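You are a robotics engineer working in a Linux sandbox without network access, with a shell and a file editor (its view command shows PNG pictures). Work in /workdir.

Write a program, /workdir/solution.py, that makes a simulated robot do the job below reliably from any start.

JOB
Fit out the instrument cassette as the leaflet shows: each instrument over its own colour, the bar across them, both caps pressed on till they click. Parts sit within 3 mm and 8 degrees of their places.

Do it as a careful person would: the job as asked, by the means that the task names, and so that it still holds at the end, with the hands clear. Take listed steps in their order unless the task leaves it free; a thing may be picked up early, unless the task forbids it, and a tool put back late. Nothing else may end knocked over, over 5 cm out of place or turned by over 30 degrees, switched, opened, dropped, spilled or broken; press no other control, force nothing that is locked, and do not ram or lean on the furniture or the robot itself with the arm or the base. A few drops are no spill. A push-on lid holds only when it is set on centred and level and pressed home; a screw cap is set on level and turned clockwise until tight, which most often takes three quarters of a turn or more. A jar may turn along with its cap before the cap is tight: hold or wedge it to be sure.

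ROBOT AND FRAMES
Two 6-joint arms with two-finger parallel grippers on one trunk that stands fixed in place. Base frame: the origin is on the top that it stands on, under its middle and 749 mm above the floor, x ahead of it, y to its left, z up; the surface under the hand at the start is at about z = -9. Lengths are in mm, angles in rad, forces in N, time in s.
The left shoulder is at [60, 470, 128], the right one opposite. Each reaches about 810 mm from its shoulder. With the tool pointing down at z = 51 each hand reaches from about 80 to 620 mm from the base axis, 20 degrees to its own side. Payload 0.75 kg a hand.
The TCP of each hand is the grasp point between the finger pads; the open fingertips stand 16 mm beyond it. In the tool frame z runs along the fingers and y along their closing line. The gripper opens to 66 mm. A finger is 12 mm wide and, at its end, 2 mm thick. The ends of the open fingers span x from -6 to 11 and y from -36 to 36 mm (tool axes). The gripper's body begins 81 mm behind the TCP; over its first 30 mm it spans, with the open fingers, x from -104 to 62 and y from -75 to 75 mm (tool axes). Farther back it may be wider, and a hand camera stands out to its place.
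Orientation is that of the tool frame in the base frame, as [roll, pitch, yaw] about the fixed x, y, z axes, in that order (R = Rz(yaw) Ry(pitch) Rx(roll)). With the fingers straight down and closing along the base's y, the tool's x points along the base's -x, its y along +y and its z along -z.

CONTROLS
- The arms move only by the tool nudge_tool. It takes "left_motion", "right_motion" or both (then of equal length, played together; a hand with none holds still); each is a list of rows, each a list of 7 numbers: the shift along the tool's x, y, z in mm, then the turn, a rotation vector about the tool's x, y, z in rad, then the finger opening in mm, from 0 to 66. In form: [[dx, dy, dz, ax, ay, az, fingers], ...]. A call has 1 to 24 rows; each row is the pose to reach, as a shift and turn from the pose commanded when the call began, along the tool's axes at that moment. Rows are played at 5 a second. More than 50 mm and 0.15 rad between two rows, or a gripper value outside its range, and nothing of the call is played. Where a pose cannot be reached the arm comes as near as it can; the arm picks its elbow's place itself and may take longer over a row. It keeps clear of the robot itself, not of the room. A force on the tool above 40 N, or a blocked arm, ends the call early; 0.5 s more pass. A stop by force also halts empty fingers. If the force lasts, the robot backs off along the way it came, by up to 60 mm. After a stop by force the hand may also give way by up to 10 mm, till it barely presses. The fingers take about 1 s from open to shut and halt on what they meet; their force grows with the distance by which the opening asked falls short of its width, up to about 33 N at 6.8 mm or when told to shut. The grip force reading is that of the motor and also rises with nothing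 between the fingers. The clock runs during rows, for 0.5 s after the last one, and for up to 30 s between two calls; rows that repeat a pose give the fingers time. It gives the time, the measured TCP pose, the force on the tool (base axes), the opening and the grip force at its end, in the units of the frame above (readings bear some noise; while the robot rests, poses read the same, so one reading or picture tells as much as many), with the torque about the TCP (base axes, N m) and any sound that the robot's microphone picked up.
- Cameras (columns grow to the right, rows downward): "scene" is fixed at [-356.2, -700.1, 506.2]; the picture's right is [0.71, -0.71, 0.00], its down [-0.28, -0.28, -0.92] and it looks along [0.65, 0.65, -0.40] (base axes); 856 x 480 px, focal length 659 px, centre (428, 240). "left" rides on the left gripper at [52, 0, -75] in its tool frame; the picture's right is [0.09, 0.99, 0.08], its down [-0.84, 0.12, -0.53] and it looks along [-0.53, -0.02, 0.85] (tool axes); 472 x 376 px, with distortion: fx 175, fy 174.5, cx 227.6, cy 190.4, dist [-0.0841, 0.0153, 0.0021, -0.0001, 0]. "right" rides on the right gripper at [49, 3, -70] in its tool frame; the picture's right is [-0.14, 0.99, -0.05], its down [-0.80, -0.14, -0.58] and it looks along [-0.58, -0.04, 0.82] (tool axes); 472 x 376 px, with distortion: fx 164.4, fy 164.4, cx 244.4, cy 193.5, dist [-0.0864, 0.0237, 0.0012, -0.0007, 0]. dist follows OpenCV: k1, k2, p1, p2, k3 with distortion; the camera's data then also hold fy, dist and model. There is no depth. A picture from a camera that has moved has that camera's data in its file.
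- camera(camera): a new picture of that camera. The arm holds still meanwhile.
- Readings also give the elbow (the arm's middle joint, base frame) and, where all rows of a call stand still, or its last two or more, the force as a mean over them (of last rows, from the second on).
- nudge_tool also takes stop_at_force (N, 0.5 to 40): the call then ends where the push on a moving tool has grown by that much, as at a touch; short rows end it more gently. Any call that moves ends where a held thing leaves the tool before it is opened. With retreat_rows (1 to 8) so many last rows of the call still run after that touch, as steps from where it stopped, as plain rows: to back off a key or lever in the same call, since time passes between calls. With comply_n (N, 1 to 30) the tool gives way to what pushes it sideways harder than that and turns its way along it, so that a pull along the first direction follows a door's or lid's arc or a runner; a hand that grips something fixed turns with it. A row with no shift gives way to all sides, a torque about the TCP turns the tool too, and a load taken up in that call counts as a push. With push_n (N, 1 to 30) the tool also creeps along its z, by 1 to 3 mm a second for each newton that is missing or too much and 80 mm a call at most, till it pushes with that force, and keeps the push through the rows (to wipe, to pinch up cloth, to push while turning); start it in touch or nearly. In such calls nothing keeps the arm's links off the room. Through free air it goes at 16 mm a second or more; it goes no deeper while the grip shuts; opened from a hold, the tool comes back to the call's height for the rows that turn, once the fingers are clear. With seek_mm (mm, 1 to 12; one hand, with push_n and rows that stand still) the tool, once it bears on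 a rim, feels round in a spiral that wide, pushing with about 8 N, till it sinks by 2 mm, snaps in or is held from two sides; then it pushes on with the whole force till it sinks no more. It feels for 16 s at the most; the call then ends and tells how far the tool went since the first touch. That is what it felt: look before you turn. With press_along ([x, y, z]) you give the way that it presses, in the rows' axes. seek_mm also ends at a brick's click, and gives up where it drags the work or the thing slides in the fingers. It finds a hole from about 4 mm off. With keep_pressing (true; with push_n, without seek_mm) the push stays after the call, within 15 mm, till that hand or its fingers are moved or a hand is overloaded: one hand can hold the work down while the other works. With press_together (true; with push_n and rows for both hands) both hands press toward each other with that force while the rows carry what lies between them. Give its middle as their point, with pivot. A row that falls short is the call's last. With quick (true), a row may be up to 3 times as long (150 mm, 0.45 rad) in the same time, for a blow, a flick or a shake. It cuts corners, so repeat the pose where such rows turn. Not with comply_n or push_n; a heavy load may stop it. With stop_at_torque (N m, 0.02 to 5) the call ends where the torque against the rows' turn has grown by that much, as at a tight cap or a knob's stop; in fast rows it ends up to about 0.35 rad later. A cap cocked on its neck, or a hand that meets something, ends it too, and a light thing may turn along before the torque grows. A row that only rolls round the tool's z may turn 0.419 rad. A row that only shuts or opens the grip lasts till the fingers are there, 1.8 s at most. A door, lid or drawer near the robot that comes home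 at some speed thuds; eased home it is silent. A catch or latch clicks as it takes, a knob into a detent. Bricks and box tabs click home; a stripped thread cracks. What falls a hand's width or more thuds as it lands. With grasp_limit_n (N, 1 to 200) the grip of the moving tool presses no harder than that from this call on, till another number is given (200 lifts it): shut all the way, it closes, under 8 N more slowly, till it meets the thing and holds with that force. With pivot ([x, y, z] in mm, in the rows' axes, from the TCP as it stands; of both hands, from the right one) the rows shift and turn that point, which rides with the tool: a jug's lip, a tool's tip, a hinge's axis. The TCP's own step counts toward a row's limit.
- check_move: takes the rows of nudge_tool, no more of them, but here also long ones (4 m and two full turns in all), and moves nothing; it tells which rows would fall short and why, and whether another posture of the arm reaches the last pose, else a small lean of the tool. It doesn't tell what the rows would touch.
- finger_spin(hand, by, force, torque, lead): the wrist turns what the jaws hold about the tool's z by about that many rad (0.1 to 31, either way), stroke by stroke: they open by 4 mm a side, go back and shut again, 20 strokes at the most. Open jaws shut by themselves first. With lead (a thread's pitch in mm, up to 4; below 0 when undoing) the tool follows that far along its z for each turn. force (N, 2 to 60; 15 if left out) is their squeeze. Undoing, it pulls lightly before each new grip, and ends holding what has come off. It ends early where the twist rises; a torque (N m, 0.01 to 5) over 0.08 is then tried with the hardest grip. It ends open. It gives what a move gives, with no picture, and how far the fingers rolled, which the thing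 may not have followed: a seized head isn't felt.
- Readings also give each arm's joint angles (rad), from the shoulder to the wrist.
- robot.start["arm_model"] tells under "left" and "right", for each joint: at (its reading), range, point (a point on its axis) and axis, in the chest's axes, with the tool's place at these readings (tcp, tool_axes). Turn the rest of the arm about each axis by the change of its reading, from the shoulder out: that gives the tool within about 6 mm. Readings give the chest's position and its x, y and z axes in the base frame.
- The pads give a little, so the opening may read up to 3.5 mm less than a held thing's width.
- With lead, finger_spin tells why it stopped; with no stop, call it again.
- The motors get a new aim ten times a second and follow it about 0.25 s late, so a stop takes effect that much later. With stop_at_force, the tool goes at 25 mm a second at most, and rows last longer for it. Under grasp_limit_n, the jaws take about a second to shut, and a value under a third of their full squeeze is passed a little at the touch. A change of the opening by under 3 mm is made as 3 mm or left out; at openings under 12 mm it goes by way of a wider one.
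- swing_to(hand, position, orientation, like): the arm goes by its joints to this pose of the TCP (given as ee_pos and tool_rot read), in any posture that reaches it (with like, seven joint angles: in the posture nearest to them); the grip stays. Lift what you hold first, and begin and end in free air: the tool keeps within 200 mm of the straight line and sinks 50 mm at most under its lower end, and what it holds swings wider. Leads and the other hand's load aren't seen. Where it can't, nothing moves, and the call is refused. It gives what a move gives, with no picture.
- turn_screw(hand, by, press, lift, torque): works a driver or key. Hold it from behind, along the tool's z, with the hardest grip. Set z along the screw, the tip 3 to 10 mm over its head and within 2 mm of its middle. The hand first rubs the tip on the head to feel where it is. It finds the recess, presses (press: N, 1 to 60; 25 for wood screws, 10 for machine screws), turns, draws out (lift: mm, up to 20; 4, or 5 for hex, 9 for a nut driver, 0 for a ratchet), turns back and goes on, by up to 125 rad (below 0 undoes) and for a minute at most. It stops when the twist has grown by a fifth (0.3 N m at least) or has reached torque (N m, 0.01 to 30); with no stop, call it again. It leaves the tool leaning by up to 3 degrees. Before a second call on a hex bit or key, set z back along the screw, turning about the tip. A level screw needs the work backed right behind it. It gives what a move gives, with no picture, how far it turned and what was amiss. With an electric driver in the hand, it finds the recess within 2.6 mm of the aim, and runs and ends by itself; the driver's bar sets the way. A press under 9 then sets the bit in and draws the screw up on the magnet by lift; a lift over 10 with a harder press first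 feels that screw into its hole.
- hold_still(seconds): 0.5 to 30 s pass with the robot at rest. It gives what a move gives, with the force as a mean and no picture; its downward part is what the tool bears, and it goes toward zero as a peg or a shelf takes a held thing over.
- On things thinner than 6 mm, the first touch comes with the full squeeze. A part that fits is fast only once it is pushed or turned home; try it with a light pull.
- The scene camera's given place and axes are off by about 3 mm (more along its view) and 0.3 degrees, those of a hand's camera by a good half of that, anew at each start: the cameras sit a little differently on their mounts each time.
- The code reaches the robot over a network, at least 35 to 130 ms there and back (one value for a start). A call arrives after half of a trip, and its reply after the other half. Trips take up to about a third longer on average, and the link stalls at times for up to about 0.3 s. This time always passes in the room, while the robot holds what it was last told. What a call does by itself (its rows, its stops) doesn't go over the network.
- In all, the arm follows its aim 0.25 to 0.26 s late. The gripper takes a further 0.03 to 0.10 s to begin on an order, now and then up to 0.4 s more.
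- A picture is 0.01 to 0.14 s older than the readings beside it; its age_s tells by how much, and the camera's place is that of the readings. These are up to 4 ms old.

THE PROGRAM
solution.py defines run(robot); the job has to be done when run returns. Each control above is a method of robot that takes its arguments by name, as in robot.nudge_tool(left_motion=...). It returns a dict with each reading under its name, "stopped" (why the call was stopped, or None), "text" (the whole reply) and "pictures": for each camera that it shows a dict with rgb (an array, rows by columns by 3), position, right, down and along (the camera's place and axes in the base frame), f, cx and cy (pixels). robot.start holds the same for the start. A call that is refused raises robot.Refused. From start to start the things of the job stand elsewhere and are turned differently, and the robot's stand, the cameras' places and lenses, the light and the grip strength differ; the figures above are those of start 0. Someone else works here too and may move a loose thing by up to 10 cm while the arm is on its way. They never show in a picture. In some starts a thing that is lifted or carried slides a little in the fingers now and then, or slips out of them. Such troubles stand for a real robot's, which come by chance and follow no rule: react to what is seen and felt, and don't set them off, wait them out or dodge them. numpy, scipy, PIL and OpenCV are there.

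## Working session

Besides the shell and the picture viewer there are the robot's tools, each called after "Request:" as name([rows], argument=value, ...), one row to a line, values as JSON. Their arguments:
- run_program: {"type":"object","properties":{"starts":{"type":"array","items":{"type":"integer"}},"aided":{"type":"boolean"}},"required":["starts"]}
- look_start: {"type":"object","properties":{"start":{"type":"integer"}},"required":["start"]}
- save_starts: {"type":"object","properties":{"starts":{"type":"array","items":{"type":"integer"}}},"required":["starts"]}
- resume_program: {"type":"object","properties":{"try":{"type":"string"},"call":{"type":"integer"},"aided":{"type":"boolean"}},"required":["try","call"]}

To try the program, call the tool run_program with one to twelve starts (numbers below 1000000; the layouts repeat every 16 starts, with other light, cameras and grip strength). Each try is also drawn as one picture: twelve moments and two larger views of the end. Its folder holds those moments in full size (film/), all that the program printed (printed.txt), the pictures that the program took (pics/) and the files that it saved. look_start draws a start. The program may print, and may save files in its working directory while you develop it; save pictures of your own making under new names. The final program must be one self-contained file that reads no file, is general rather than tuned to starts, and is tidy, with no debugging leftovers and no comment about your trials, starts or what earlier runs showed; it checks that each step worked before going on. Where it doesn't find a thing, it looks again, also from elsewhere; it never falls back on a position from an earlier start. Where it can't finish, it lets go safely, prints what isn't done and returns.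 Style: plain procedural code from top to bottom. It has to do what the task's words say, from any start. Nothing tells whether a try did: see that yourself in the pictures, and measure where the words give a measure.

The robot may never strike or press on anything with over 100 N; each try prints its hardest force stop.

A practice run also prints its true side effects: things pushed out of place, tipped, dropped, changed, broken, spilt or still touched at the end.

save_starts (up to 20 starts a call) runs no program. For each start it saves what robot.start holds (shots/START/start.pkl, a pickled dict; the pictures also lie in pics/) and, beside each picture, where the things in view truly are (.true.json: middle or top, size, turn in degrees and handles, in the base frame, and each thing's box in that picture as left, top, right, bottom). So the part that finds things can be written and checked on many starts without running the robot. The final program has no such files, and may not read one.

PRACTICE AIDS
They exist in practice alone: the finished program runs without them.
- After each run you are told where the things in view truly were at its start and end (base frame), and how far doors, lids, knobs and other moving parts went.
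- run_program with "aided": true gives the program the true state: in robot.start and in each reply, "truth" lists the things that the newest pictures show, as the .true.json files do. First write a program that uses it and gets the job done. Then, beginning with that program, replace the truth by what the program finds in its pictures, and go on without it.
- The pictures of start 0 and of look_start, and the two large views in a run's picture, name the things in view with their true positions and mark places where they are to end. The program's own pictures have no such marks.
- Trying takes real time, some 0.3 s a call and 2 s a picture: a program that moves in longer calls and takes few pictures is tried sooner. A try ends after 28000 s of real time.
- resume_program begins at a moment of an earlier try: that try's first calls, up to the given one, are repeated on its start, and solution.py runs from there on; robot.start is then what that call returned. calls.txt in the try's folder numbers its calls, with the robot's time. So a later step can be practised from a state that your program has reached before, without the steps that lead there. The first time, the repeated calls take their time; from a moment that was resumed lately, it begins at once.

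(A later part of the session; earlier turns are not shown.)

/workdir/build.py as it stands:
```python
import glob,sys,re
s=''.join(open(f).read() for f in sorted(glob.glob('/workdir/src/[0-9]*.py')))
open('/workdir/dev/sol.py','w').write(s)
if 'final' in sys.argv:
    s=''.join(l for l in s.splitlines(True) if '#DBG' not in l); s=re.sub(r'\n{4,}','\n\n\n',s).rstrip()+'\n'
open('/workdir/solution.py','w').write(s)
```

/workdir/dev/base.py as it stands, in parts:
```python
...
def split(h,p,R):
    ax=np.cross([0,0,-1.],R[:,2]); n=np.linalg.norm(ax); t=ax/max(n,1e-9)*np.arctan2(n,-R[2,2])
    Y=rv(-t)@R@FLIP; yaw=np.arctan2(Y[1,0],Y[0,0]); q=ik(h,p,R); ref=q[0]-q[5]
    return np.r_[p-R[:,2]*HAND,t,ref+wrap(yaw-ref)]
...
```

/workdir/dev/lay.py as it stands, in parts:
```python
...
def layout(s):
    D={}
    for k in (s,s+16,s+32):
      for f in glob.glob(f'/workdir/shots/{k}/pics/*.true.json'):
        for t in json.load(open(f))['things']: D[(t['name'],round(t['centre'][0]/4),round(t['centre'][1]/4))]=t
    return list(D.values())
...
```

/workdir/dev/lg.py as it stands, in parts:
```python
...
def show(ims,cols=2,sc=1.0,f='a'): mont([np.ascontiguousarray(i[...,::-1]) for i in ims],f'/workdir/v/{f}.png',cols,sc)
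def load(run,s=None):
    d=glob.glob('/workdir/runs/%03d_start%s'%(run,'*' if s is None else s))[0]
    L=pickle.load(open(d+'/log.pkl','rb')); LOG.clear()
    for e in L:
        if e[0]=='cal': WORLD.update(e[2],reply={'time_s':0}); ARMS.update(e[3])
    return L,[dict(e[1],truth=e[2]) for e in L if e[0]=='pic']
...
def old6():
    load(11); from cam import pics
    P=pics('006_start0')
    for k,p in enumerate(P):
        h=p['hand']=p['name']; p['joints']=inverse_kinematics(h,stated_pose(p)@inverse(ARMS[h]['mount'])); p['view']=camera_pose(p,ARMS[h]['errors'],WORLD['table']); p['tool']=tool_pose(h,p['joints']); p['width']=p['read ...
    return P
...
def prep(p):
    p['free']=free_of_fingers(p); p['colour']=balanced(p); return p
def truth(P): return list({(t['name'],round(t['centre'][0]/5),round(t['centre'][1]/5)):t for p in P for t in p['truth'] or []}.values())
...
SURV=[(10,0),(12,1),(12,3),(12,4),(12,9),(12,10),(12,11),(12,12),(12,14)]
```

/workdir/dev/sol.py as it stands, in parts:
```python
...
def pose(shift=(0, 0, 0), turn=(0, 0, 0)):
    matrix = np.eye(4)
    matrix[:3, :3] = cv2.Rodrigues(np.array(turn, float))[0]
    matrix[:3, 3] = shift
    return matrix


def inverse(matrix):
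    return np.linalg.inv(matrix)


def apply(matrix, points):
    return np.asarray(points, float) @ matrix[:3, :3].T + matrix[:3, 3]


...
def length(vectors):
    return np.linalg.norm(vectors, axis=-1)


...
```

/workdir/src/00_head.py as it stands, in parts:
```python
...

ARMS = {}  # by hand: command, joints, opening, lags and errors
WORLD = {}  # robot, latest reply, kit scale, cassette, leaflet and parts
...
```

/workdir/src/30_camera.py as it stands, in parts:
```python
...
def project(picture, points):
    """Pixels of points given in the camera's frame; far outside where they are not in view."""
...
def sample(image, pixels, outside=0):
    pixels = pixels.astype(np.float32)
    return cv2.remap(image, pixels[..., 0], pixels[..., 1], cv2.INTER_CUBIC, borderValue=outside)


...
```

```bash
cd /workdir && cat src/50_obstacles.py src/80_start.py src/90_run.py dev/lg.py dev/lay.py dev/mont.py
```

```text
# ---------------------------------------------------------------- obstacles

def stereo_points(first, second):
    """World points of the corners that two pictures from nearby places share."""
    greys = [cv2.cvtColor(picture["rgb"], cv2.COLOR_RGB2GRAY) for picture in (first, second)]
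    corners = cv2.goodFeaturesToTrack(greys[0], 900, 0.01, 4)
    if corners is None:
        return np.zeros((0, 3))
    origin, ray = first["view"][:3, 3], rays(first, corners) @ first["view"][:3, :3].T
    guess = project(second, apply(inverse(second["view"]), origin + 330 * ray)).astype(np.float32)
    tracked, found, _ = cv2.calcOpticalFlowPyrLK(*greys, corners, guess[:, None].copy(), winSize=(11, 11),
                                                 maxLevel=2, flags=cv2.OPTFLOW_USE_INITIAL_FLOW)
    other = rays(second, tracked) @ second["view"][:3, :3].T
    across = np.cross(ray, other)
    depth = (np.cross(second["view"][:3, 3] - origin, other) * across).sum(1) / (length(across) ** 2 + 1e-12)
    points = origin + ray * depth[:, None]
    miss = length(project(second, apply(inverse(second["view"]), points)) - tracked[:, 0])
    return points[(found[:, 0] > 0) & (miss < 0.6) & (depth > 140) & (depth < 600)]


def find_leaflets(points):
    """The leaning sheets among these points, each as the corners of a wedge that holds it."""
    points = points[(points[:, 2] > 45) & (points[:, 2] < 330) & (points[:, 0] > 380)]
    chance, wedges = np.random.default_rng(0), []
    while len(points) >= 25:
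        terms, sheet = np.c_[np.ones(len(points)), points[:, 1:]], np.zeros(len(points), bool)
        for _ in range(400):
            three = chance.choice(len(points), 3, replace=False)
            plane = np.linalg.lstsq(terms[three], points[three, 0], rcond=None)[0]
            on = abs(terms @ plane - points[:, 0]) < 10
            ys = np.sort(points[on, 1])
            gaps = ys[:-1][np.diff(ys) > 70] + 1
            on &= np.searchsorted(gaps, points[:, 1]) == np.searchsorted(gaps, points[three[0], 1])
            if abs(plane[1]) < 0.8 and -0.1 < plane[2] < 1 and on.sum() > sheet.sum():
                sheet = on
        if sheet.sum() < 25:
            break
        plane = np.linalg.lstsq(terms[sheet], points[sheet, 0], rcond=None)[0]
        ends = points[sheet, 1].min() - 25, points[sheet, 1].max() + 25
        wedges.append([(plane @ (1, y, z) + back, y, z) for y in ends for z in (0, 300) for back in (0, 300)])
        note("leaflet", sheet.sum(), len(points), plane, np.array(ends), points[sheet, 2].max())  #DBG
        points = points[(points[:, 1] < ends[0]) | (points[:, 1] > ends[1])]
    return wedges


def look_ahead(hand):
    """Stereo points of what stands behind the work area on this hand's side."""
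    side, pictures = SIDES[hand], []
    for y in (-25, -55):
        follow(hand, [pointing_down((360, y + 210 * side, 190), lean=(-1.05, 0))])
        pictures.append(look(hand))
    park(hand)
    return stereo_points(*pictures)


def wake(robot):
    """Set up the state from the first readings and clear the middle of the table."""
    WORLD.clear()
    WORLD.update(robot=robot, table=-5.0, scale=1.0,
                 cassette=pose((340, 50, FLOOR_HEIGHT), (0, 0, -np.pi / 2)))
    for hand in SIDES:
        ARMS[hand] = {"opening": WIDE_OPEN, "lag": JOINT_LAG.copy(), "errors": 0 * ARM_ERRORS}
    take_readings(robot.start, restart=True)
    for hand, arm in ARMS.items():
        tool = forward_kinematics(hand, arm["joints"])
        arm["mount"] = inverse(tool) @ stated_pose(robot.start["pictures"][hand])
    for hand in SIDES:
        park(hand)


def work(robot):
    wake(robot)
    calibrate()
    print(LOG[-4][2])
    pts = np.vstack([look_ahead(h) for h in SIDES])
    wedges = find_leaflets(pts); LOG.append(("leaf", pts, wedges))
    for hand, side in SIDES.items():
        note("survey")
        for x, y, yaw in ((300, 400, -1.9 if side > 0 else 2.9), (220, 230, 3.3), (220, 130, 2.6), (320, 120, 0), (420, 270, 0), (440, 380, -0.5 * (side > 0))):
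            follow(hand, [drawn_in(hand, pointing_down((x, y * side, 230), -yaw * side))]); look(hand)
        park(hand); look(hand)


def run(robot):
    t0 = time.process_time()  #DBG
    try:  #DBG
        work(robot)
    except Exception:  #DBG
        print(traceback.format_exc()[-300:])  #DBG
    note("cpu", time.process_time() - t0)  #DBG
    pickle.dump(LOG, open("log.pkl", "wb"))  #DBG
    open("notes.txt", "w").write("".join("%.0f %s\n" % e[1:] for e in LOG if e[0] == "note"))  #DBG
import pickle,time,glob,sys,numpy as np,cv2
sys.path.insert(0,'/workdir/dev')
import sol
from sol import *
from mont import mont
np.set_printoptions(precision=2,suppress=True,linewidth=170)
def show(ims,cols=2,sc=1.0,f='a'): mont([np.ascontiguousarray(i[...,::-1]) for i in ims],f'/workdir/v/{f}.png',cols,sc)
def load(run,s=None):
    d=glob.glob('/workdir/runs/%03d_start%s'%(run,'*' if s is None else s))[0]
    L=pickle.load(open(d+'/log.pkl','rb')); LOG.clear()
    for e in L:
        if e[0]=='cal': WORLD.update(e[2],reply={'time_s':0}); ARMS.update(e[3])
    return L,[dict(e[1],truth=e[2]) for e in L if e[0]=='pic']
def notes():
    for e in LOG:
        if e[0]=='note': print(e[2])
    LOG.clear()
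from cam import ruler
def plane(p,F,x0,x1,y0,y1,res,step=10,gain=1,gamma=1):
    X,Y=np.meshgrid(np.arange(x0,x1,res),np.arange(y1,y0,-res))
    im=sample(p['rgb'],project(p,apply(inverse(p['view'])@F,np.dstack([X,Y,0*X]))))
    im=np.clip((im/255.)**gamma*255*gain,0,255).astype(np.uint8)
    return ruler(im,x0,y1,res,step) if step else im
def old6():
    load(11); from cam import pics
    P=pics('006_start0')
    for k,p in enumerate(P):
        h=p['hand']=p['name']; p['joints']=inverse_kinematics(h,stated_pose(p)@inverse(ARMS[h]['mount'])); p['view']=camera_pose(p,ARMS[h]['errors'],WORLD['table']); p['tool']=tool_pose(h,p['joints']); p['width']=p['read'][h+'_gripper_width']; p['id']=k
    return P
SIDE=np.array([[1,0,0,0],[0,0,-1,0],[0,1,0,0],[0,0,0,1.]])
def at(x,y,yaw,z=0): return pose((x,y,z),(0,0,np.radians(yaw)))
def prep(p):
    p['free']=free_of_fingers(p); p['colour']=balanced(p); return p
def truth(P): return list({(t['name'],round(t['centre'][0]/5),round(t['centre'][1]/5)):t for p in P for t in p['truth'] or []}.values())
def edge(p):
    im=p['rgb'].copy(); m=p['free'].astype(np.uint8); im[m!=cv2.dilate(m,np.ones((3,3)))]=(255,0,0); return im
SURV=[(10,0),(12,1),(12,3),(12,4),(12,9),(12,10),(12,11),(12,12),(12,14)]
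from cam import *
import json
def layout(s):
    D={}
    for k in (s,s+16,s+32):
      for f in glob.glob(f'/workdir/shots/{k}/pics/*.true.json'):
        for t in json.load(open(f))['things']: D[(t['name'],round(t['centre'][0]/4),round(t['centre'][1]/4))]=t
    return list(D.values())
if __name__=='__main__':
  ims=[]
  for s in range(16):
    im=np.full((250,400,3),255,np.uint8); k=0.31; f=lambda p:(int(215-p[1]*k),int(225-p[0]*k))
    L=layout(s)
    for t in sorted(L,key=lambda t:-t['size'][0]*t['size'][1]):
        c=np.array(t['centre'][:2]); R=rz(np.radians(t['yaw']))[:2,:2]; h=np.array(t['size'][:2])/2
        col={'comb':(0,160,160),'cap':(255,0,0),'bar':(0,0,0),'pot':(255,128,0),'holder':(255,0,200),'dispenser':(0,0,255),'cassette':(180,180,180),'rest':(230,200,150)}.get(t['name'].split()[-1],(0,150,0))
        cv2.fillPoly(im,[np.array([f(c+R@(h*a)) for a in((1,1),(1,-1),(-1,-1),(-1,1))])],col)
    for y in(470,-470): cv2.circle(im,f((60,y)),int(585*k),(200,200,255)); cv2.circle(im,f((60,y)),int(70*k),(90,90,90))
    cv2.circle(im,f((0,0)),int(55*k),(90,90,90)); cv2.putText(im,'%d n%d'%(s,len([t for t in L if 'model' not in t['name']])),(3,15),0,.5,(0,0,0)); im[-1]=0; im[:,-1]=0; ims.append(im)
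  show(ims,4)
import sys,cv2,numpy as np,glob,os
def mont(files,out,cols=3,sc=1.0,rot=False):
    ims=[]
    for f in files:
        im=cv2.imread(f) if isinstance(f,str) else f
        if rot: im=im[::-1,::-1].copy()
        if im.shape[1]==856: im=cv2.resize(im,(472,265),interpolation=cv2.INTER_AREA)
        if sc!=1: im=cv2.resize(im,None,fx=sc,fy=sc,interpolation=cv2.INTER_CUBIC if sc>1 else cv2.INTER_AREA)
        if isinstance(f,str): cv2.putText(im,os.path.basename(f)[:-4],(3,14),0,0.5,(0,255,255),1)
        ims.append(im)
    H=max(i.shape[0] for i in ims);W=max(i.shape[1] for i in ims)
    ims=[np.pad(i,((0,H-i.shape[0]),(0,W-i.shape[1]),(0,0))) for i in ims]
    cols=min(cols,len(ims))
    while len(ims)%cols: ims.append(np.zeros_like(ims[0]))
    cv2.imwrite(out,np.vstack([np.hstack(ims[i:i+cols]) for i in range(0,len(ims),cols)]))
if __name__=='__main__':
    run=glob.glob('/workdir/runs/%03d_*'%int(sys.argv[1]))[0]
    cols=int(sys.argv[2]); sc=float(sys.argv[3].rstrip('r')); rot=sys.argv[3].endswith('r')
    fs=[]
    for a in sys.argv[4:]:
        if '-' in a:
            lo,hi=map(int,a.split('-')); fs+=sorted([f for f in glob.glob(run+'/pics/*.png') if lo<=int(os.path.basename(f).split('_')[0])<=hi],key=lambda f:int(os.path.basename(f).split('_')[0]))
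        else: fs+=sorted(glob.glob(run+'/pics/%03d_*.png'%int(a)))
    mont(fs,'/workdir/v/a.png',cols,sc,rot)
```

```bash
cd /workdir && ls runs && cat > dev/c0.py <<'E'
from lg import *
L,P=load(12,4)
show([p['rgb'] for p in P[-14:]],4,0.85)
for t in truth(P): print(t['name'],np.array(t['centre']),np.array(t['size']),t['yaw'], [k for k in t if k not in ('name','centre','size','yaw')])
print(WORLD['cassette'],WORLD['scale'],WORLD['table'])
E
rm -f v/a.png; python3 dev/c0.py
```

```text
002_start3
003_start0
004_start0
004_start1
004_start2
004_start3
005_start0
005_start1
005_start2
006_start0
008_start2
008_start4
008_start5
009_start0
009_start2
009_start4
009_start7
010_start0
011_start0
012_start1
012_start10
012_start11
012_start12
012_start14
012_start3
012_start4
012_start9
instrument comb [472.  12.   9.] [185.  14.  20.] 89.0 ['tilt', 'foot_top_z']
instrument comb [133.  -9.   9.] [185.  14.  20.] 93.0 ['tilt', 'foot_top_z']
red mirror [278. 406.  18.] [ 15. 157.  11.] -109.0 ['tilt', 'foot_top_z']
orange probe [252. 329.  18.] [ 12. 156.  11.] -109.0 ['tilt', 'foot_top_z']
yellow explorer [239. 290.  18.] [ 11. 156.  11.] 71.0 ['tilt', 'foot_top_z']
green scaler [292. 444.  18.] [ 11. 156.  11.] -109.0 ['tilt', 'foot_top_z']
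blue plugger [319. 520.  18.] [ 11. 156.  11.] -109.0 ['tilt', 'foot_top_z']
purple burnisher [266. 366.  18.] [ 11. 156.  11.] -109.0 ['tilt', 'foot_top_z']
black excavator [305. 482.  18.] [ 11. 156.  11.] -109.0 ['tilt', 'foot_top_z']
dappen pot [ 297. -167.   15.] [29. 29. 33.] 92.0 ['tilt', 'foot_top_z']
bur holder [ 524. -360.   19.] [37. 21. 41.] 105.0 ['tilt', 'foot_top_z']
pellet dispenser [ 353. -372.   15.] [27. 27. 33.] -91.0 ['tilt', 'foot_top_z']
hold-down bar [ 362. -236.    5.] [224.  15.  12.] 29.0 ['tilt', 'foot_top_z']
bar cap [521. 540.   6.] [19. 19. 15.] 24.0 ['tilt', 'foot_top_z']
bar cap [402. 309.   6.] [19. 19. 15.] 106.0 ['tilt', 'foot_top_z']
instrument cassette [350.  64.  22.] [290. 180.  47.] -89.0 ['tilt', 'foot_top_z']
model molar [ 329. -472.   30.] [33. 32. 50.] -89.0 ['tilt', 'foot_top_z']
instrument rest [278. 405.  11.] [274.  97.  24.] -109.0 ['tilt', 'foot_top_z']
model premolar [ 274. -473.   31.] [22. 25. 52.] -89.0 ['tilt', 'foot_top_z']
[[  0.01   1.     0.   352.29]
 [ -1.     0.01   0.    62.87]
 [  0.     0.     1.     4.  ]
 [  0.     0.     0.     1.  ]] 1.0051647731266669 -0.4686348650596074
```

View /workdir/v/a.png

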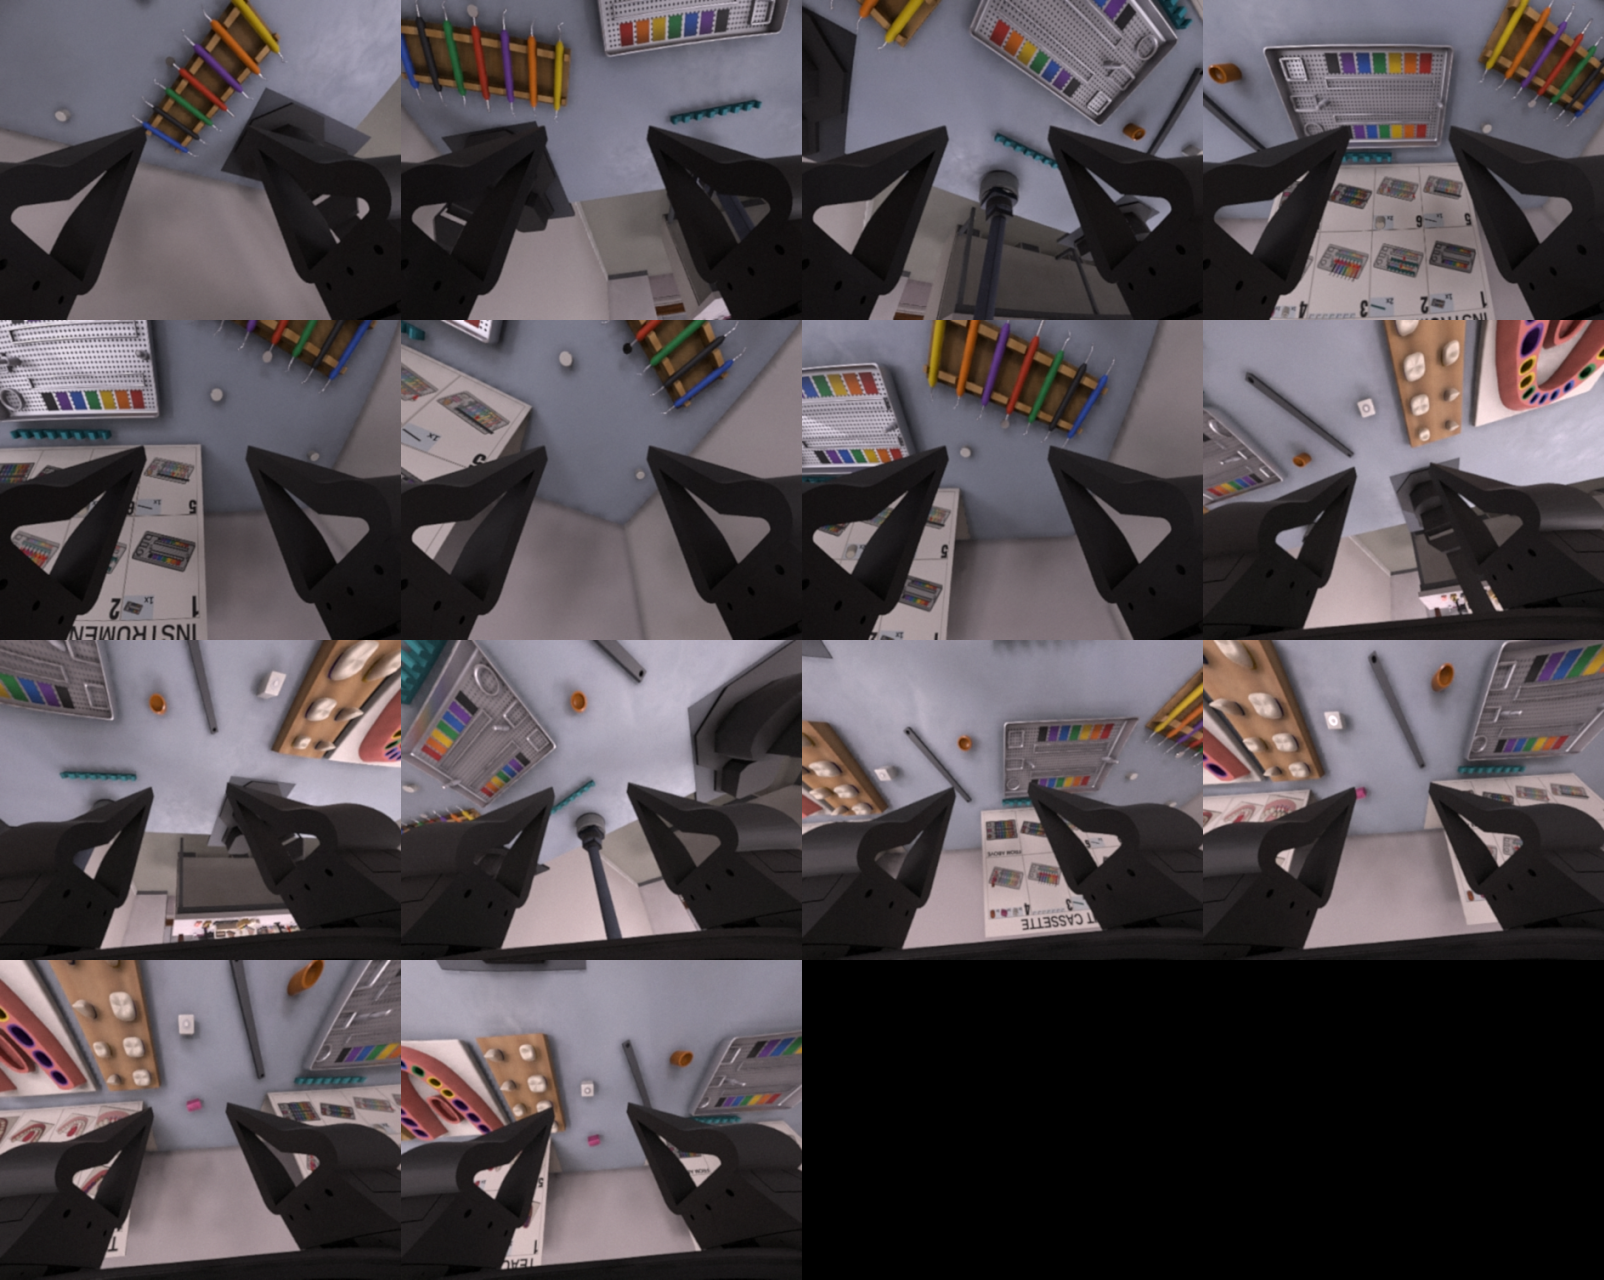

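```bash
cd /workdir && cat > dev/c1.py <<'E'
from lay import *
for s in range(16):
    L=layout(s); o=[]
    for k in ('cassette','rest','comb','cap','bar','dispenser','holder','pot'):
        o.append(k[:4]+' '+' '.join('%d,%d'%tuple(t['centre'][:2])+('/%d'%t['yaw'] if k in('comb','bar','rest') else '')+('!T%s'%t['tilt'] if t['tilt']>3 else '') for t in L if t['name'].split()[-1]==k))
    print(s,' | '.join(o))
E
cd dev; python3 c1.py; cat > c2.py <<'E'
from lg import *
P=old6(); print(len(P))
show([p['rgb'][:300] for p in P],8,0.45)
E
rm -f ../v/a.png; python3 c2.py
```

```text
0 cass 374,22 | rest  | comb 418,-399/33 184,-121/-99 | cap 559,464 464,255 | bar 258,-298/-6 | disp 420,-224 | hold 343,-212 | pot 387,-271
1 cass  | rest  | comb 97,139/24 210,-183/34 | cap 385,607 142,579 | bar 210,-107/12 | disp 304,-250 | hold 69,-224 | pot 146,-39
2 cass  | rest  | comb 148,90/-80 503,-174/-137 | cap 89,336 | bar 285,-215/-3 | disp 339,-149 | hold 341,-72 | pot 251,-105
3 cass 358,60 | rest  | comb 351,-366/-177 175,-315/2 | cap 497,35 225,218 | bar 390,-278/-11 | disp 393,-183 | hold 165,-204 | pot 176,-133
4 cass 350,64 | rest  | comb 472,12/89 133,-9/93 | cap 521,540 402,309 | bar 362,-236/29 | disp 353,-372 | hold 524,-360 | pot 297,-167
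5 cass 369,91 | rest  | comb 299,-118/-8 144,-6/83 | cap 264,286 156,349 | bar 319,-206/-22 | disp 281,-292 | hold 112,-262 | pot 604,-153
6 cass 348,72 | rest  | comb 507,-302/148 188,-258/-28 | cap 488,446 455,262 | bar 390,-217/13 | disp 403,-168 | hold 158,10 | pot 140,-66
7 cass 379,99 | rest  | comb 339,-92/3 413,-164/2 | cap 428,589 497,158 | bar 289,-197/1 | disp 231,20 | hold 440,-265 | pot 496,-95
8 cass 350,38 | rest  | comb 182,-7/-82 130,-276/-93 | cap 238,168 597,368 | bar 355,-206/-4 | disp 264,-264 | hold 460,-400 | pot 472,-255
9 cass 385,12 | rest 335,350/-81 | comb 176,8/-113 255,-180/-47 | cap 493,-30 523,362 | bar 296,-290/-10 | disp 509,-291 | hold 393,-391 | pot 230,-368
10 cass 354,31 | rest  | comb 158,33/-100 428,-380/-89 | cap 201,502 394,248 | bar 206,-238/-3 | disp 224,-365 | hold 43,-128 | pot 505,-292
11 cass  | rest  | comb 295,-126/-25 374,-303/30 | cap 567,286 554,511 | bar 296,-191/-7 | disp 253,-327 | hold 622,-221 | pot 203,109
12 cass 308,79 | rest  | comb 424,-69/81 205,-122/3 | cap 429,246 564,390 | bar 363,-239/-26 | disp 85,-329 | hold 167,-259 | pot 220,-265
13 cass 403,17 | rest  | comb 349,-184/-15 353,-432/-18 | cap 230,91 552,241 | bar 399,-287/-33 | disp 222,-69 | hold 567,-333 | pot 108,-341
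14 cass 392,109 | rest  | comb 167,-26/107 366,-93/24 | cap 508,180 579,390 | bar 337,-237/-17 | disp 513,-262 | hold 395,-305 | pot 505,-173
15 cass  | rest  | comb 118,-96/-3 325,-134/3 | cap 375,414 415,503 | bar 235,-211/-6 | disp 549,-272 | hold 497,-224 | pot 135,56
32
```

View /workdir/v/a.png

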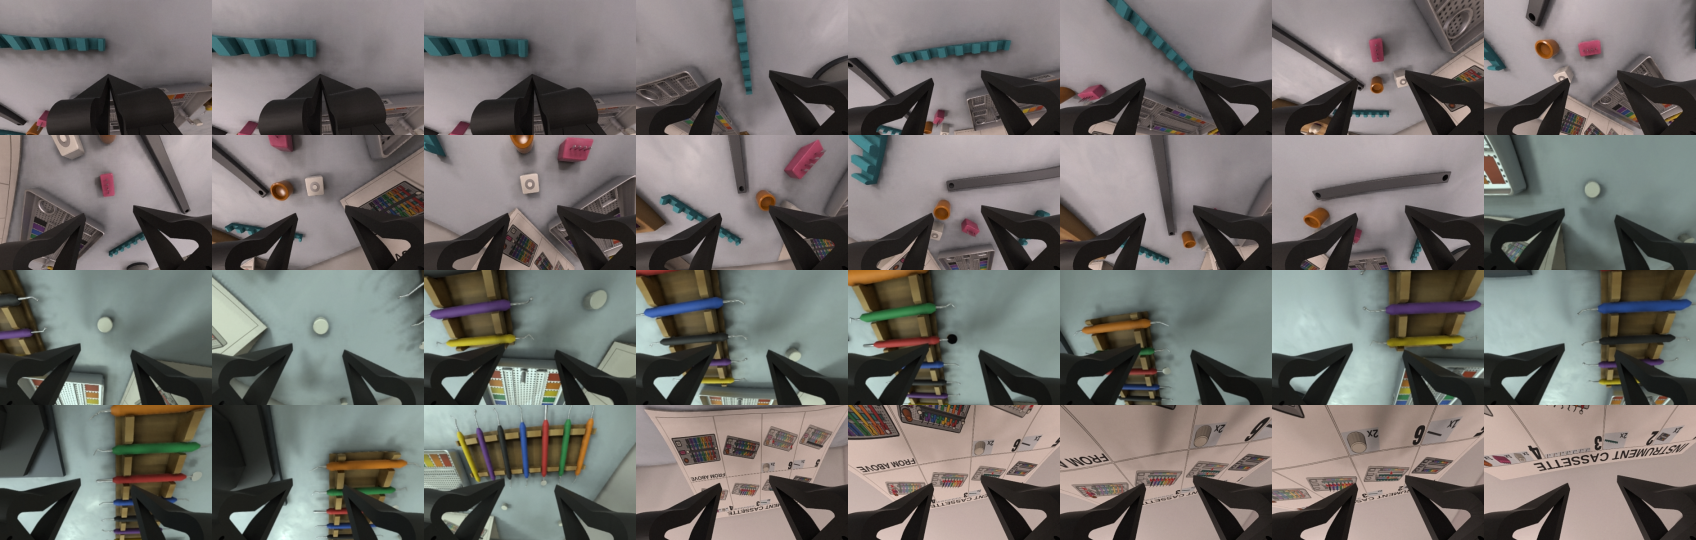

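```bash
cd /workdir && python3 - <<'E'
s=open('src/00_head.py').read()
s=s.replace('''ARMS = {}  #''','''# The parts: length, width and height, then the spans of their hue (degrees), their
# saturation and their brightness against the table.
KINDS = {
    "bar": ((223, 15.3, 11.4), (-180, 180), (0, 0.14), (0.25, 0.68)),
    "comb": ((184.7, 13.3, 20.3), (168, 196), (0.36, 1), (0.2, 1.5)),
    "red": ((108, 11, 11), (-1, 13), (0.56, 1), (0.5, 4)),
    "orange": ((108, 11, 11), (20, 34), (0.74, 1), (0.7, 4)),
    "yellow": ((108, 11, 11), (42, 58), (0.62, 1), (0.6, 4)),
    "green": ((108, 11, 11), (112, 150), (0.38, 1), (0.35, 4)),
    "blue": ((108, 11, 11), (208, 236), (0.45, 1), (0.4, 4)),
    "purple": ((108, 11, 11), (260, 296), (0.34, 1), (0.35, 4)),
    "black": ((108, 11, 11), (-180, 180), (0, 0.25), (0, 0.48)),
    "bur holder": ((36, 21, 28), (-27, -10), (0.4, 1), (0.4, 4)),
    "pot": ((29, 29, 33), (17, 33), (0.68, 1), (0.3, 4)),
    "dispenser": ((27, 27, 31), (10, 65), (0.06, 0.24), (1.05, 4)),
    "cap": ((19, 19, 15.4), (10, 65), (0.06, 0.24), (0.95, 4)),
}
INSTRUMENTS = ("red", "orange", "yellow", "green", "blue", "purple", "black")
RACK_HEIGHT = 13.5

ARMS = {}  #''')
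open('src/00_head.py','w').write(s)
E
cat > src/60_parts.py <<'E'
# ---------------------------------------------------------------- finding the parts

def likeness(colours, kind):
    """How much each of these balanced colours looks like a kind of part, from 0 to 1."""
    hue, saturation, value = cv2.split(cv2.cvtColor(np.maximum(colours, 0), cv2.COLOR_RGB2HSV))
    _, hues, saturations, values = KINDS[kind]
    hue = (hue - np.mean(hues) + 180) % 360 + np.mean(hues) - 180
    misses = ((hue - np.clip(hue, *hues)) * np.maximum(saturation, 0.15) / 3,
              (saturation - np.clip(saturation, *saturations)) / (0.02 + 0.12 * np.clip(saturation, *saturations)),
              (value / np.clip(value + 1e-3, *values) - 1) / 0.15)
    return np.exp(-sum(miss ** 2 for miss in misses)).astype(np.float32)


def overhead_views(pictures, grid):
    """For each picture, its colours at the points of a grid and how well it sees them."""
    views = []
    for picture in pictures:
        pixels = project(picture, apply(inverse(picture["view"]), grid))
        away = picture["view"][:3, 3] - grid
        weight = (sample(picture["free"], pixels) > 0.9) * (away[..., 2] / length(away)) ** 5
        views.append((sample(picture["colour"], pixels), weight))
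    return views


def spot_parts(pictures, kinds, low, high, taken):
    """Rough poses and scores of parts of these kinds between two corners, outside taken hulls."""
    xs, ys = (np.arange(a, b, 2.0) for a, b in zip(low, high))
    views = {z: overhead_views(pictures, np.dstack(np.meshgrid(xs, ys, z))) for z in (10, 20)}
    vacant, taken, found = np.ones((len(ys), len(xs)), np.float32), list(taken), []
    for kind in sorted(kinds, key=list(KINDS).index):
        for hull in taken:
            cv2.fillConvexPoly(vacant, cv2.convexHull(np.int32((np.array(hull)[:, :2] - low) / 2)), 0)
        size = np.multiply(KINDS[kind][0], WORLD["scale"])
        foot = RACK_HEIGHT * WORLD["scale"] * (kind in INSTRUMENTS)
        seen = views[10 if foot + size[2] < 22 else 20]
        alike = (sum(likeness(colours, kind) * weight for colours, weight in seen)
                 / (sum(weight for _, weight in seen) + 0.02)).astype(np.float32)
        WORLD.setdefault("maps", {})[kind] = alike  #DBG
        alike = cv2.GaussianBlur(alike, (0, 0), 0.8)
        cells = np.argsort((alike - cv2.GaussianBlur(alike, (0, 0), size[1] / 2)) * vacant, axis=None)[-1500:]
        cells = np.c_[cells % len(xs), cells // len(xs)]
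        along = np.linspace(-1, 1, 12)
        half, beyond = size[0] / 2 - size[1] / 4, size / 2 + 8
        lines = np.array([along * half, along * half + 1j * beyond[1], along * half - 1j * beyond[1],
                          beyond[0] + 2j * along, -beyond[0] + 2j * along])
        yaws = np.arange(0, np.pi, 8 / size[0])
        scores = []
        for yaw in yaws:
            probes = (lines * np.exp(1j * yaw)).ravel() / 2
            probes = cells[:, None] + np.c_[probes.real, probes.imag]
            means = sample(alike, probes).reshape(-1, 5, 12).mean(2)
            scores.append(sample(alike * vacant, probes[:, :12]).mean(1)
                          - 0.7 * means[:, 1:3].max(1) - 0.3 * means[:, 3:].max(1))
        turn, cell = np.unravel_index(np.argmax(scores), np.shape(scores))
        place = pose((*low + 2 * cells[cell], foot), (0, 0, yaws[turn]))
        found.append((kind, place, np.max(scores)))
        taken = [apply(place, box(size + 8))]
    return found


def box(size, shift=(0, 0, 0)):
    """The corners of a box that stands on the middle of its bottom."""
    return np.array(list(itertools.product((-0.5, 0.5), (-0.5, 0.5), (0, 1)))) * size + shift


E
python3 build.py; cat > dev/c3.py <<'E'
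from lg import *
import lay
NM={'instrument comb':'comb','hold-down bar':'bar','bar cap':'cap','dappen pot':'pot','pellet dispenser':'dispenser','bur holder':'bur holder'}
def kind(t): return NM.get(t['name'],t['name'].split()[0])
if __name__=='__main__':
  ims=[]
  for r,s in SURV:
    L,P=load(r,s); T=truth(P)+lay.layout(s); S=[prep(p) for p in P[-14:]]
    w=[e for e in L if e[0]=='leaf']; w=w[0][2] if w else [[(x,y,0) for x in(520,800) for y in (-250,170)]]
    t0=time.time()
    F=spot_parts(S,list(KINDS)+['comb','cap'],(-20,-560),(720,720),list(w)+[apply(WORLD['cassette'],box((300,190,40)))])
    t1=time.time()-t0; M=dict(WORLD['maps'])
    G=spot_parts(S,list(KINDS),(-20,-560),(720,720),list(w)+[apply(WORLD['cassette'],box((300,190,40)))]+[apply(p,box(np.add(KINDS[k][0],8))) for k,p,_ in F])
    print(s,'%.1fs'%t1,' '.join('%s %.0f/%.2f'%(k[:3],min([length(p[:2,3]-t['centre'][:2]) for t in T if kind(t)==k] or [-1]),sc) for k,p,sc in F))
    print('   false',' '.join('%s %.2f@%d,%d'%(k[:3],sc,*p[:2,3]) for k,p,sc in G if sc>.25))
    ims.append(np.uint8(255*np.dstack([M['cap'],M['bar'],M['pot']])).transpose(1,0,2)[::-1,::-1])
  show(ims,3,0.8)
E
cd dev; rm -f ../v/a.png; python3 c3.py
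```

```text
0 3.1s bar 195/0.82 com 2/0.99 com 2/0.97 red 2/0.96 ora 2/0.91 yel 1/0.95 gre 3/0.95 blu 2/0.96 pur 1/0.96 bla 1/0.93 bur 2/0.94 pot 1/0.97 dis 482/0.98 cap 5/0.96 cap 830/0.63
   false bar 0.67@198,-124 bla 0.49@360,176 pot 0.46@272,384 dis 0.85@368,-544 cap 0.56@314,-550
1 2.8s bar 337/0.75 com 2/0.97 com 3/0.90 red 4/0.97 ora 6/0.92 yel 4/0.95 gre 4/0.98 blu 4/0.98 pur 3/0.97 bla 4/0.91 bur 2/0.84 pot 1/0.95 dis 838/0.93 cap 7/0.92 cap 108/0.85
   false bar 0.51@372,-560 bla 0.49@330,254 pot 0.60@256,438 dis 0.89@300,-252 cap 0.63@510,-454
3 2.8s bar 187/0.78 com 1/0.98 com 3/0.97 red 0/0.97 ora 0/0.89 yel 1/0.97 gre 1/0.97 blu 0/0.97 pur 0/0.97 bla 1/0.89 bur 5/0.97 pot 1/0.97 dis 434/0.98 cap 3/0.95 cap 208/0.72
   false bar 0.65@394,-282 bla 0.43@440,664 pot 0.67@290,454 dis 0.91@-16,302 cap 0.68@-18,344
4 2.6s bar 198/0.86 com 3/0.98 com 2/0.88 red 2/0.98 ora 2/0.91 yel 1/0.95 gre 2/0.96 blu 1/0.97 pur 2/0.97 bla 1/0.92 bur 2/0.85 pot 1/0.98 dis 682/0.98 cap 4/0.94 cap 822/0.67
   false bar 0.78@148,10 bla 0.44@370,216 pot 0.60@250,398 dis 0.91@356,-376 cap 0.65@448,-558
9 2.5s bar 199/0.84 com 5/0.99 com 4/0.97 red 6/0.97 ora 6/0.89 yel 7/0.95 gre 6/0.96 blu 8/0.97 pur 7/0.97 bla 6/0.89 bur 10/0.96 pot 4/0.83 dis 645/0.98 cap 10/0.94 cap 535/0.92
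   false bar 0.65@270,-186 bla 0.65@492,-552 pot 0.65@308,398 dis 0.88@398,-554 cap 0.94@-14,322
10 2.6s bar 257/0.75 com 2/0.99 com 2/0.97 red 2/0.97 ora 1/0.92 yel 2/0.94 gre 1/0.97 blu 2/0.98 pur 3/0.97 bla 1/0.90 bur 4/0.58 pot 1/0.96 dis 297/0.98 cap 3/0.98 cap 4/0.81
   false bar 0.64@440,-360 bla 0.65@456,92 pot 0.34@254,352 dis 0.83@316,-522 cap 0.74@334,290
11 2.7s bar 245/0.78 com 1/0.98 com 1/0.96 red 1/0.95 ora 1/0.92 yel 1/0.95 gre 0/0.96 blu 1/0.96 pur 1/0.96 bla 1/0.92 bur 4/0.74 pot 7/0.93 dis 688/0.97 cap 2/0.95 cap 154/0.92
   false bar 0.61@304,-114 bla 0.57@412,226 pot 0.27@246,512 dis 0.94@250,-330 cap 0.66@464,-554
12 2.6s bar 196/0.78 com 5/0.95 com 7/0.92 red 6/0.97 ora 5/0.91 yel 5/0.96 gre 6/0.97 blu 6/0.97 pur 6/0.97 bla 5/0.90 bur 9/0.90 pot 11/0.85 dis 861/0.97 cap 7/0.95 cap 119/0.91
   false bar 0.48@226,-110 bla 0.37@48,28 pot 0.46@264,376 dis 0.83@84,-334 cap 0.58@260,-540
14 2.6s bar 319/0.86 com 2/0.98 com 4/0.93 red 4/0.95 ora 4/0.88 yel 3/0.95 gre 4/0.95 blu 4/0.95 pur 4/0.93 bla 4/0.89 bur 3/0.94 pot 3/0.93 dis 649/0.98 cap 4/0.93 cap 122/0.93
   false bar 0.84@364,-396 bla 0.48@412,258 pot 0.71@370,488 dis 0.83@452,-442 cap 0.71@-16,636
```

View /workdir/v/a.png

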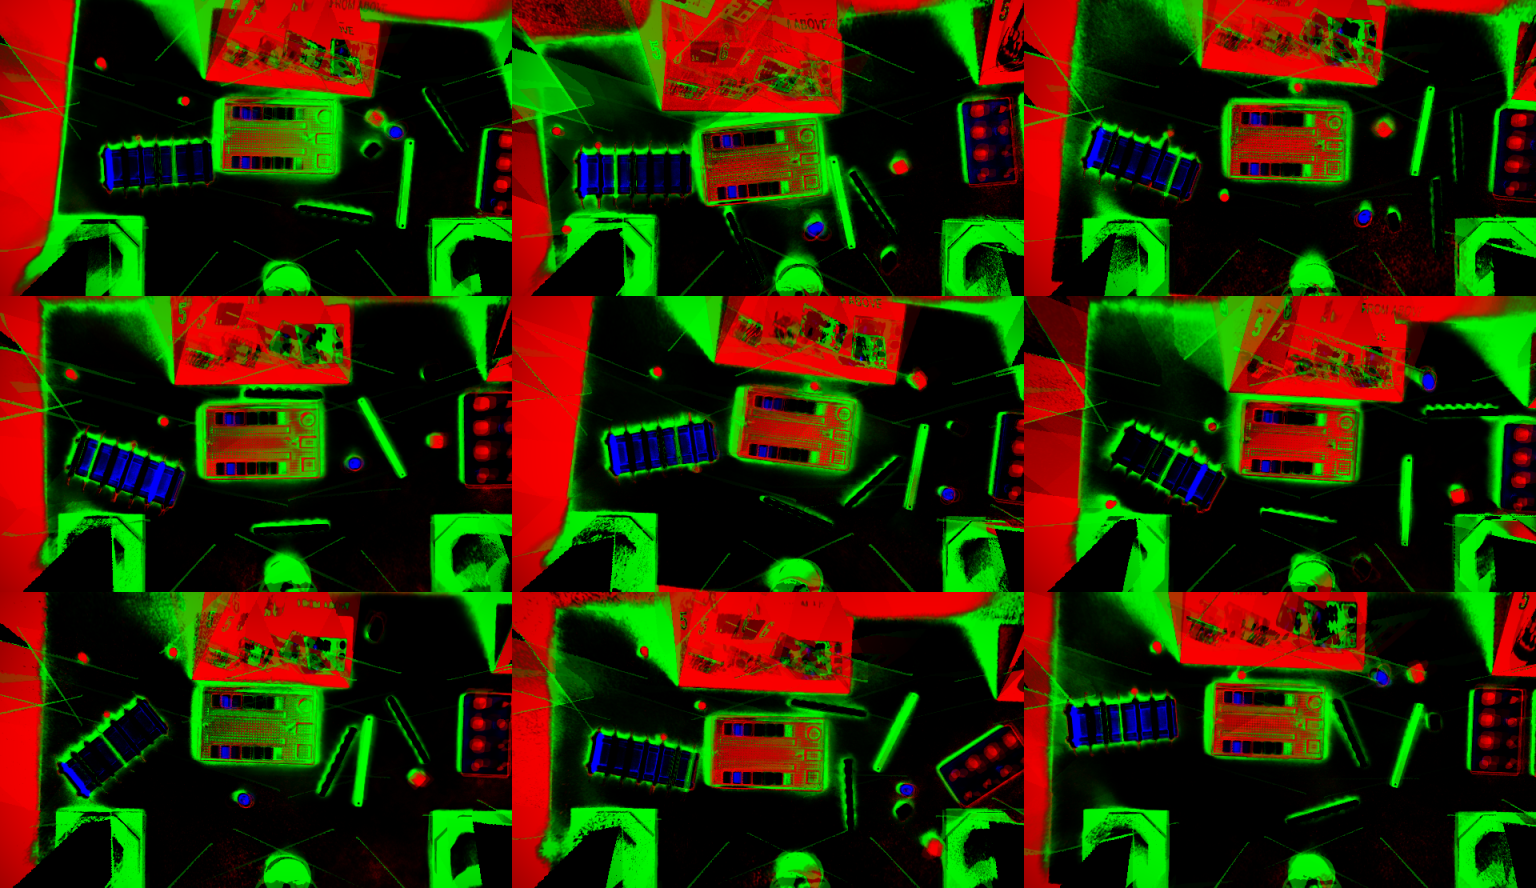

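```bash
cd /workdir/dev; cat > c4.py <<'E'
from lg import *
import lay
from c3 import kind
P=old6(); T=lay.layout(0); ims=[]
def crop(p,c,r=40,n=240):
    px=project(p,apply(inverse(p['view']),c)); 
    return cv2.warpAffine(p['rgb'],np.array([[n/2/r,0,n/2-px[0]*n/2/r],[0,n/2/r,n/2-px[1]*n/2/r]]),(n,n),flags=cv2.INTER_CUBIC)
if __name__=='__main__':
  for i,k in ((10,'dispenser'),(9,'dispenser'),(8,'dispenser'),(6,'dispenser'),(15,'cap'),(16,'cap'),(17,'cap'),(7,'pot'),(9,'pot'),(8,'bur holder'),(7,'bur holder'),(6,'bur holder')):
    p=P[i]; t=min([t for t in T if kind(t)==k],key=lambda t:length(p['tool'][:2,3]-t['centre'][:2]))
    ims.append(crop(p,np.r_[t['centre'][:2],15])); print(i,k,p['tool'][2,3].round())
  show(ims,6)
E
rm -f ../v/a.png; python3 c4.py
```

```text
10 dispenser 85.0
9 dispenser 85.0
8 dispenser 90.0
6 dispenser 89.0
15 cap 42.0
16 cap 42.0
17 cap 43.0
7 pot 90.0
9 pot 85.0
8 bur holder 90.0
7 bur holder 90.0
6 bur holder 89.0
```

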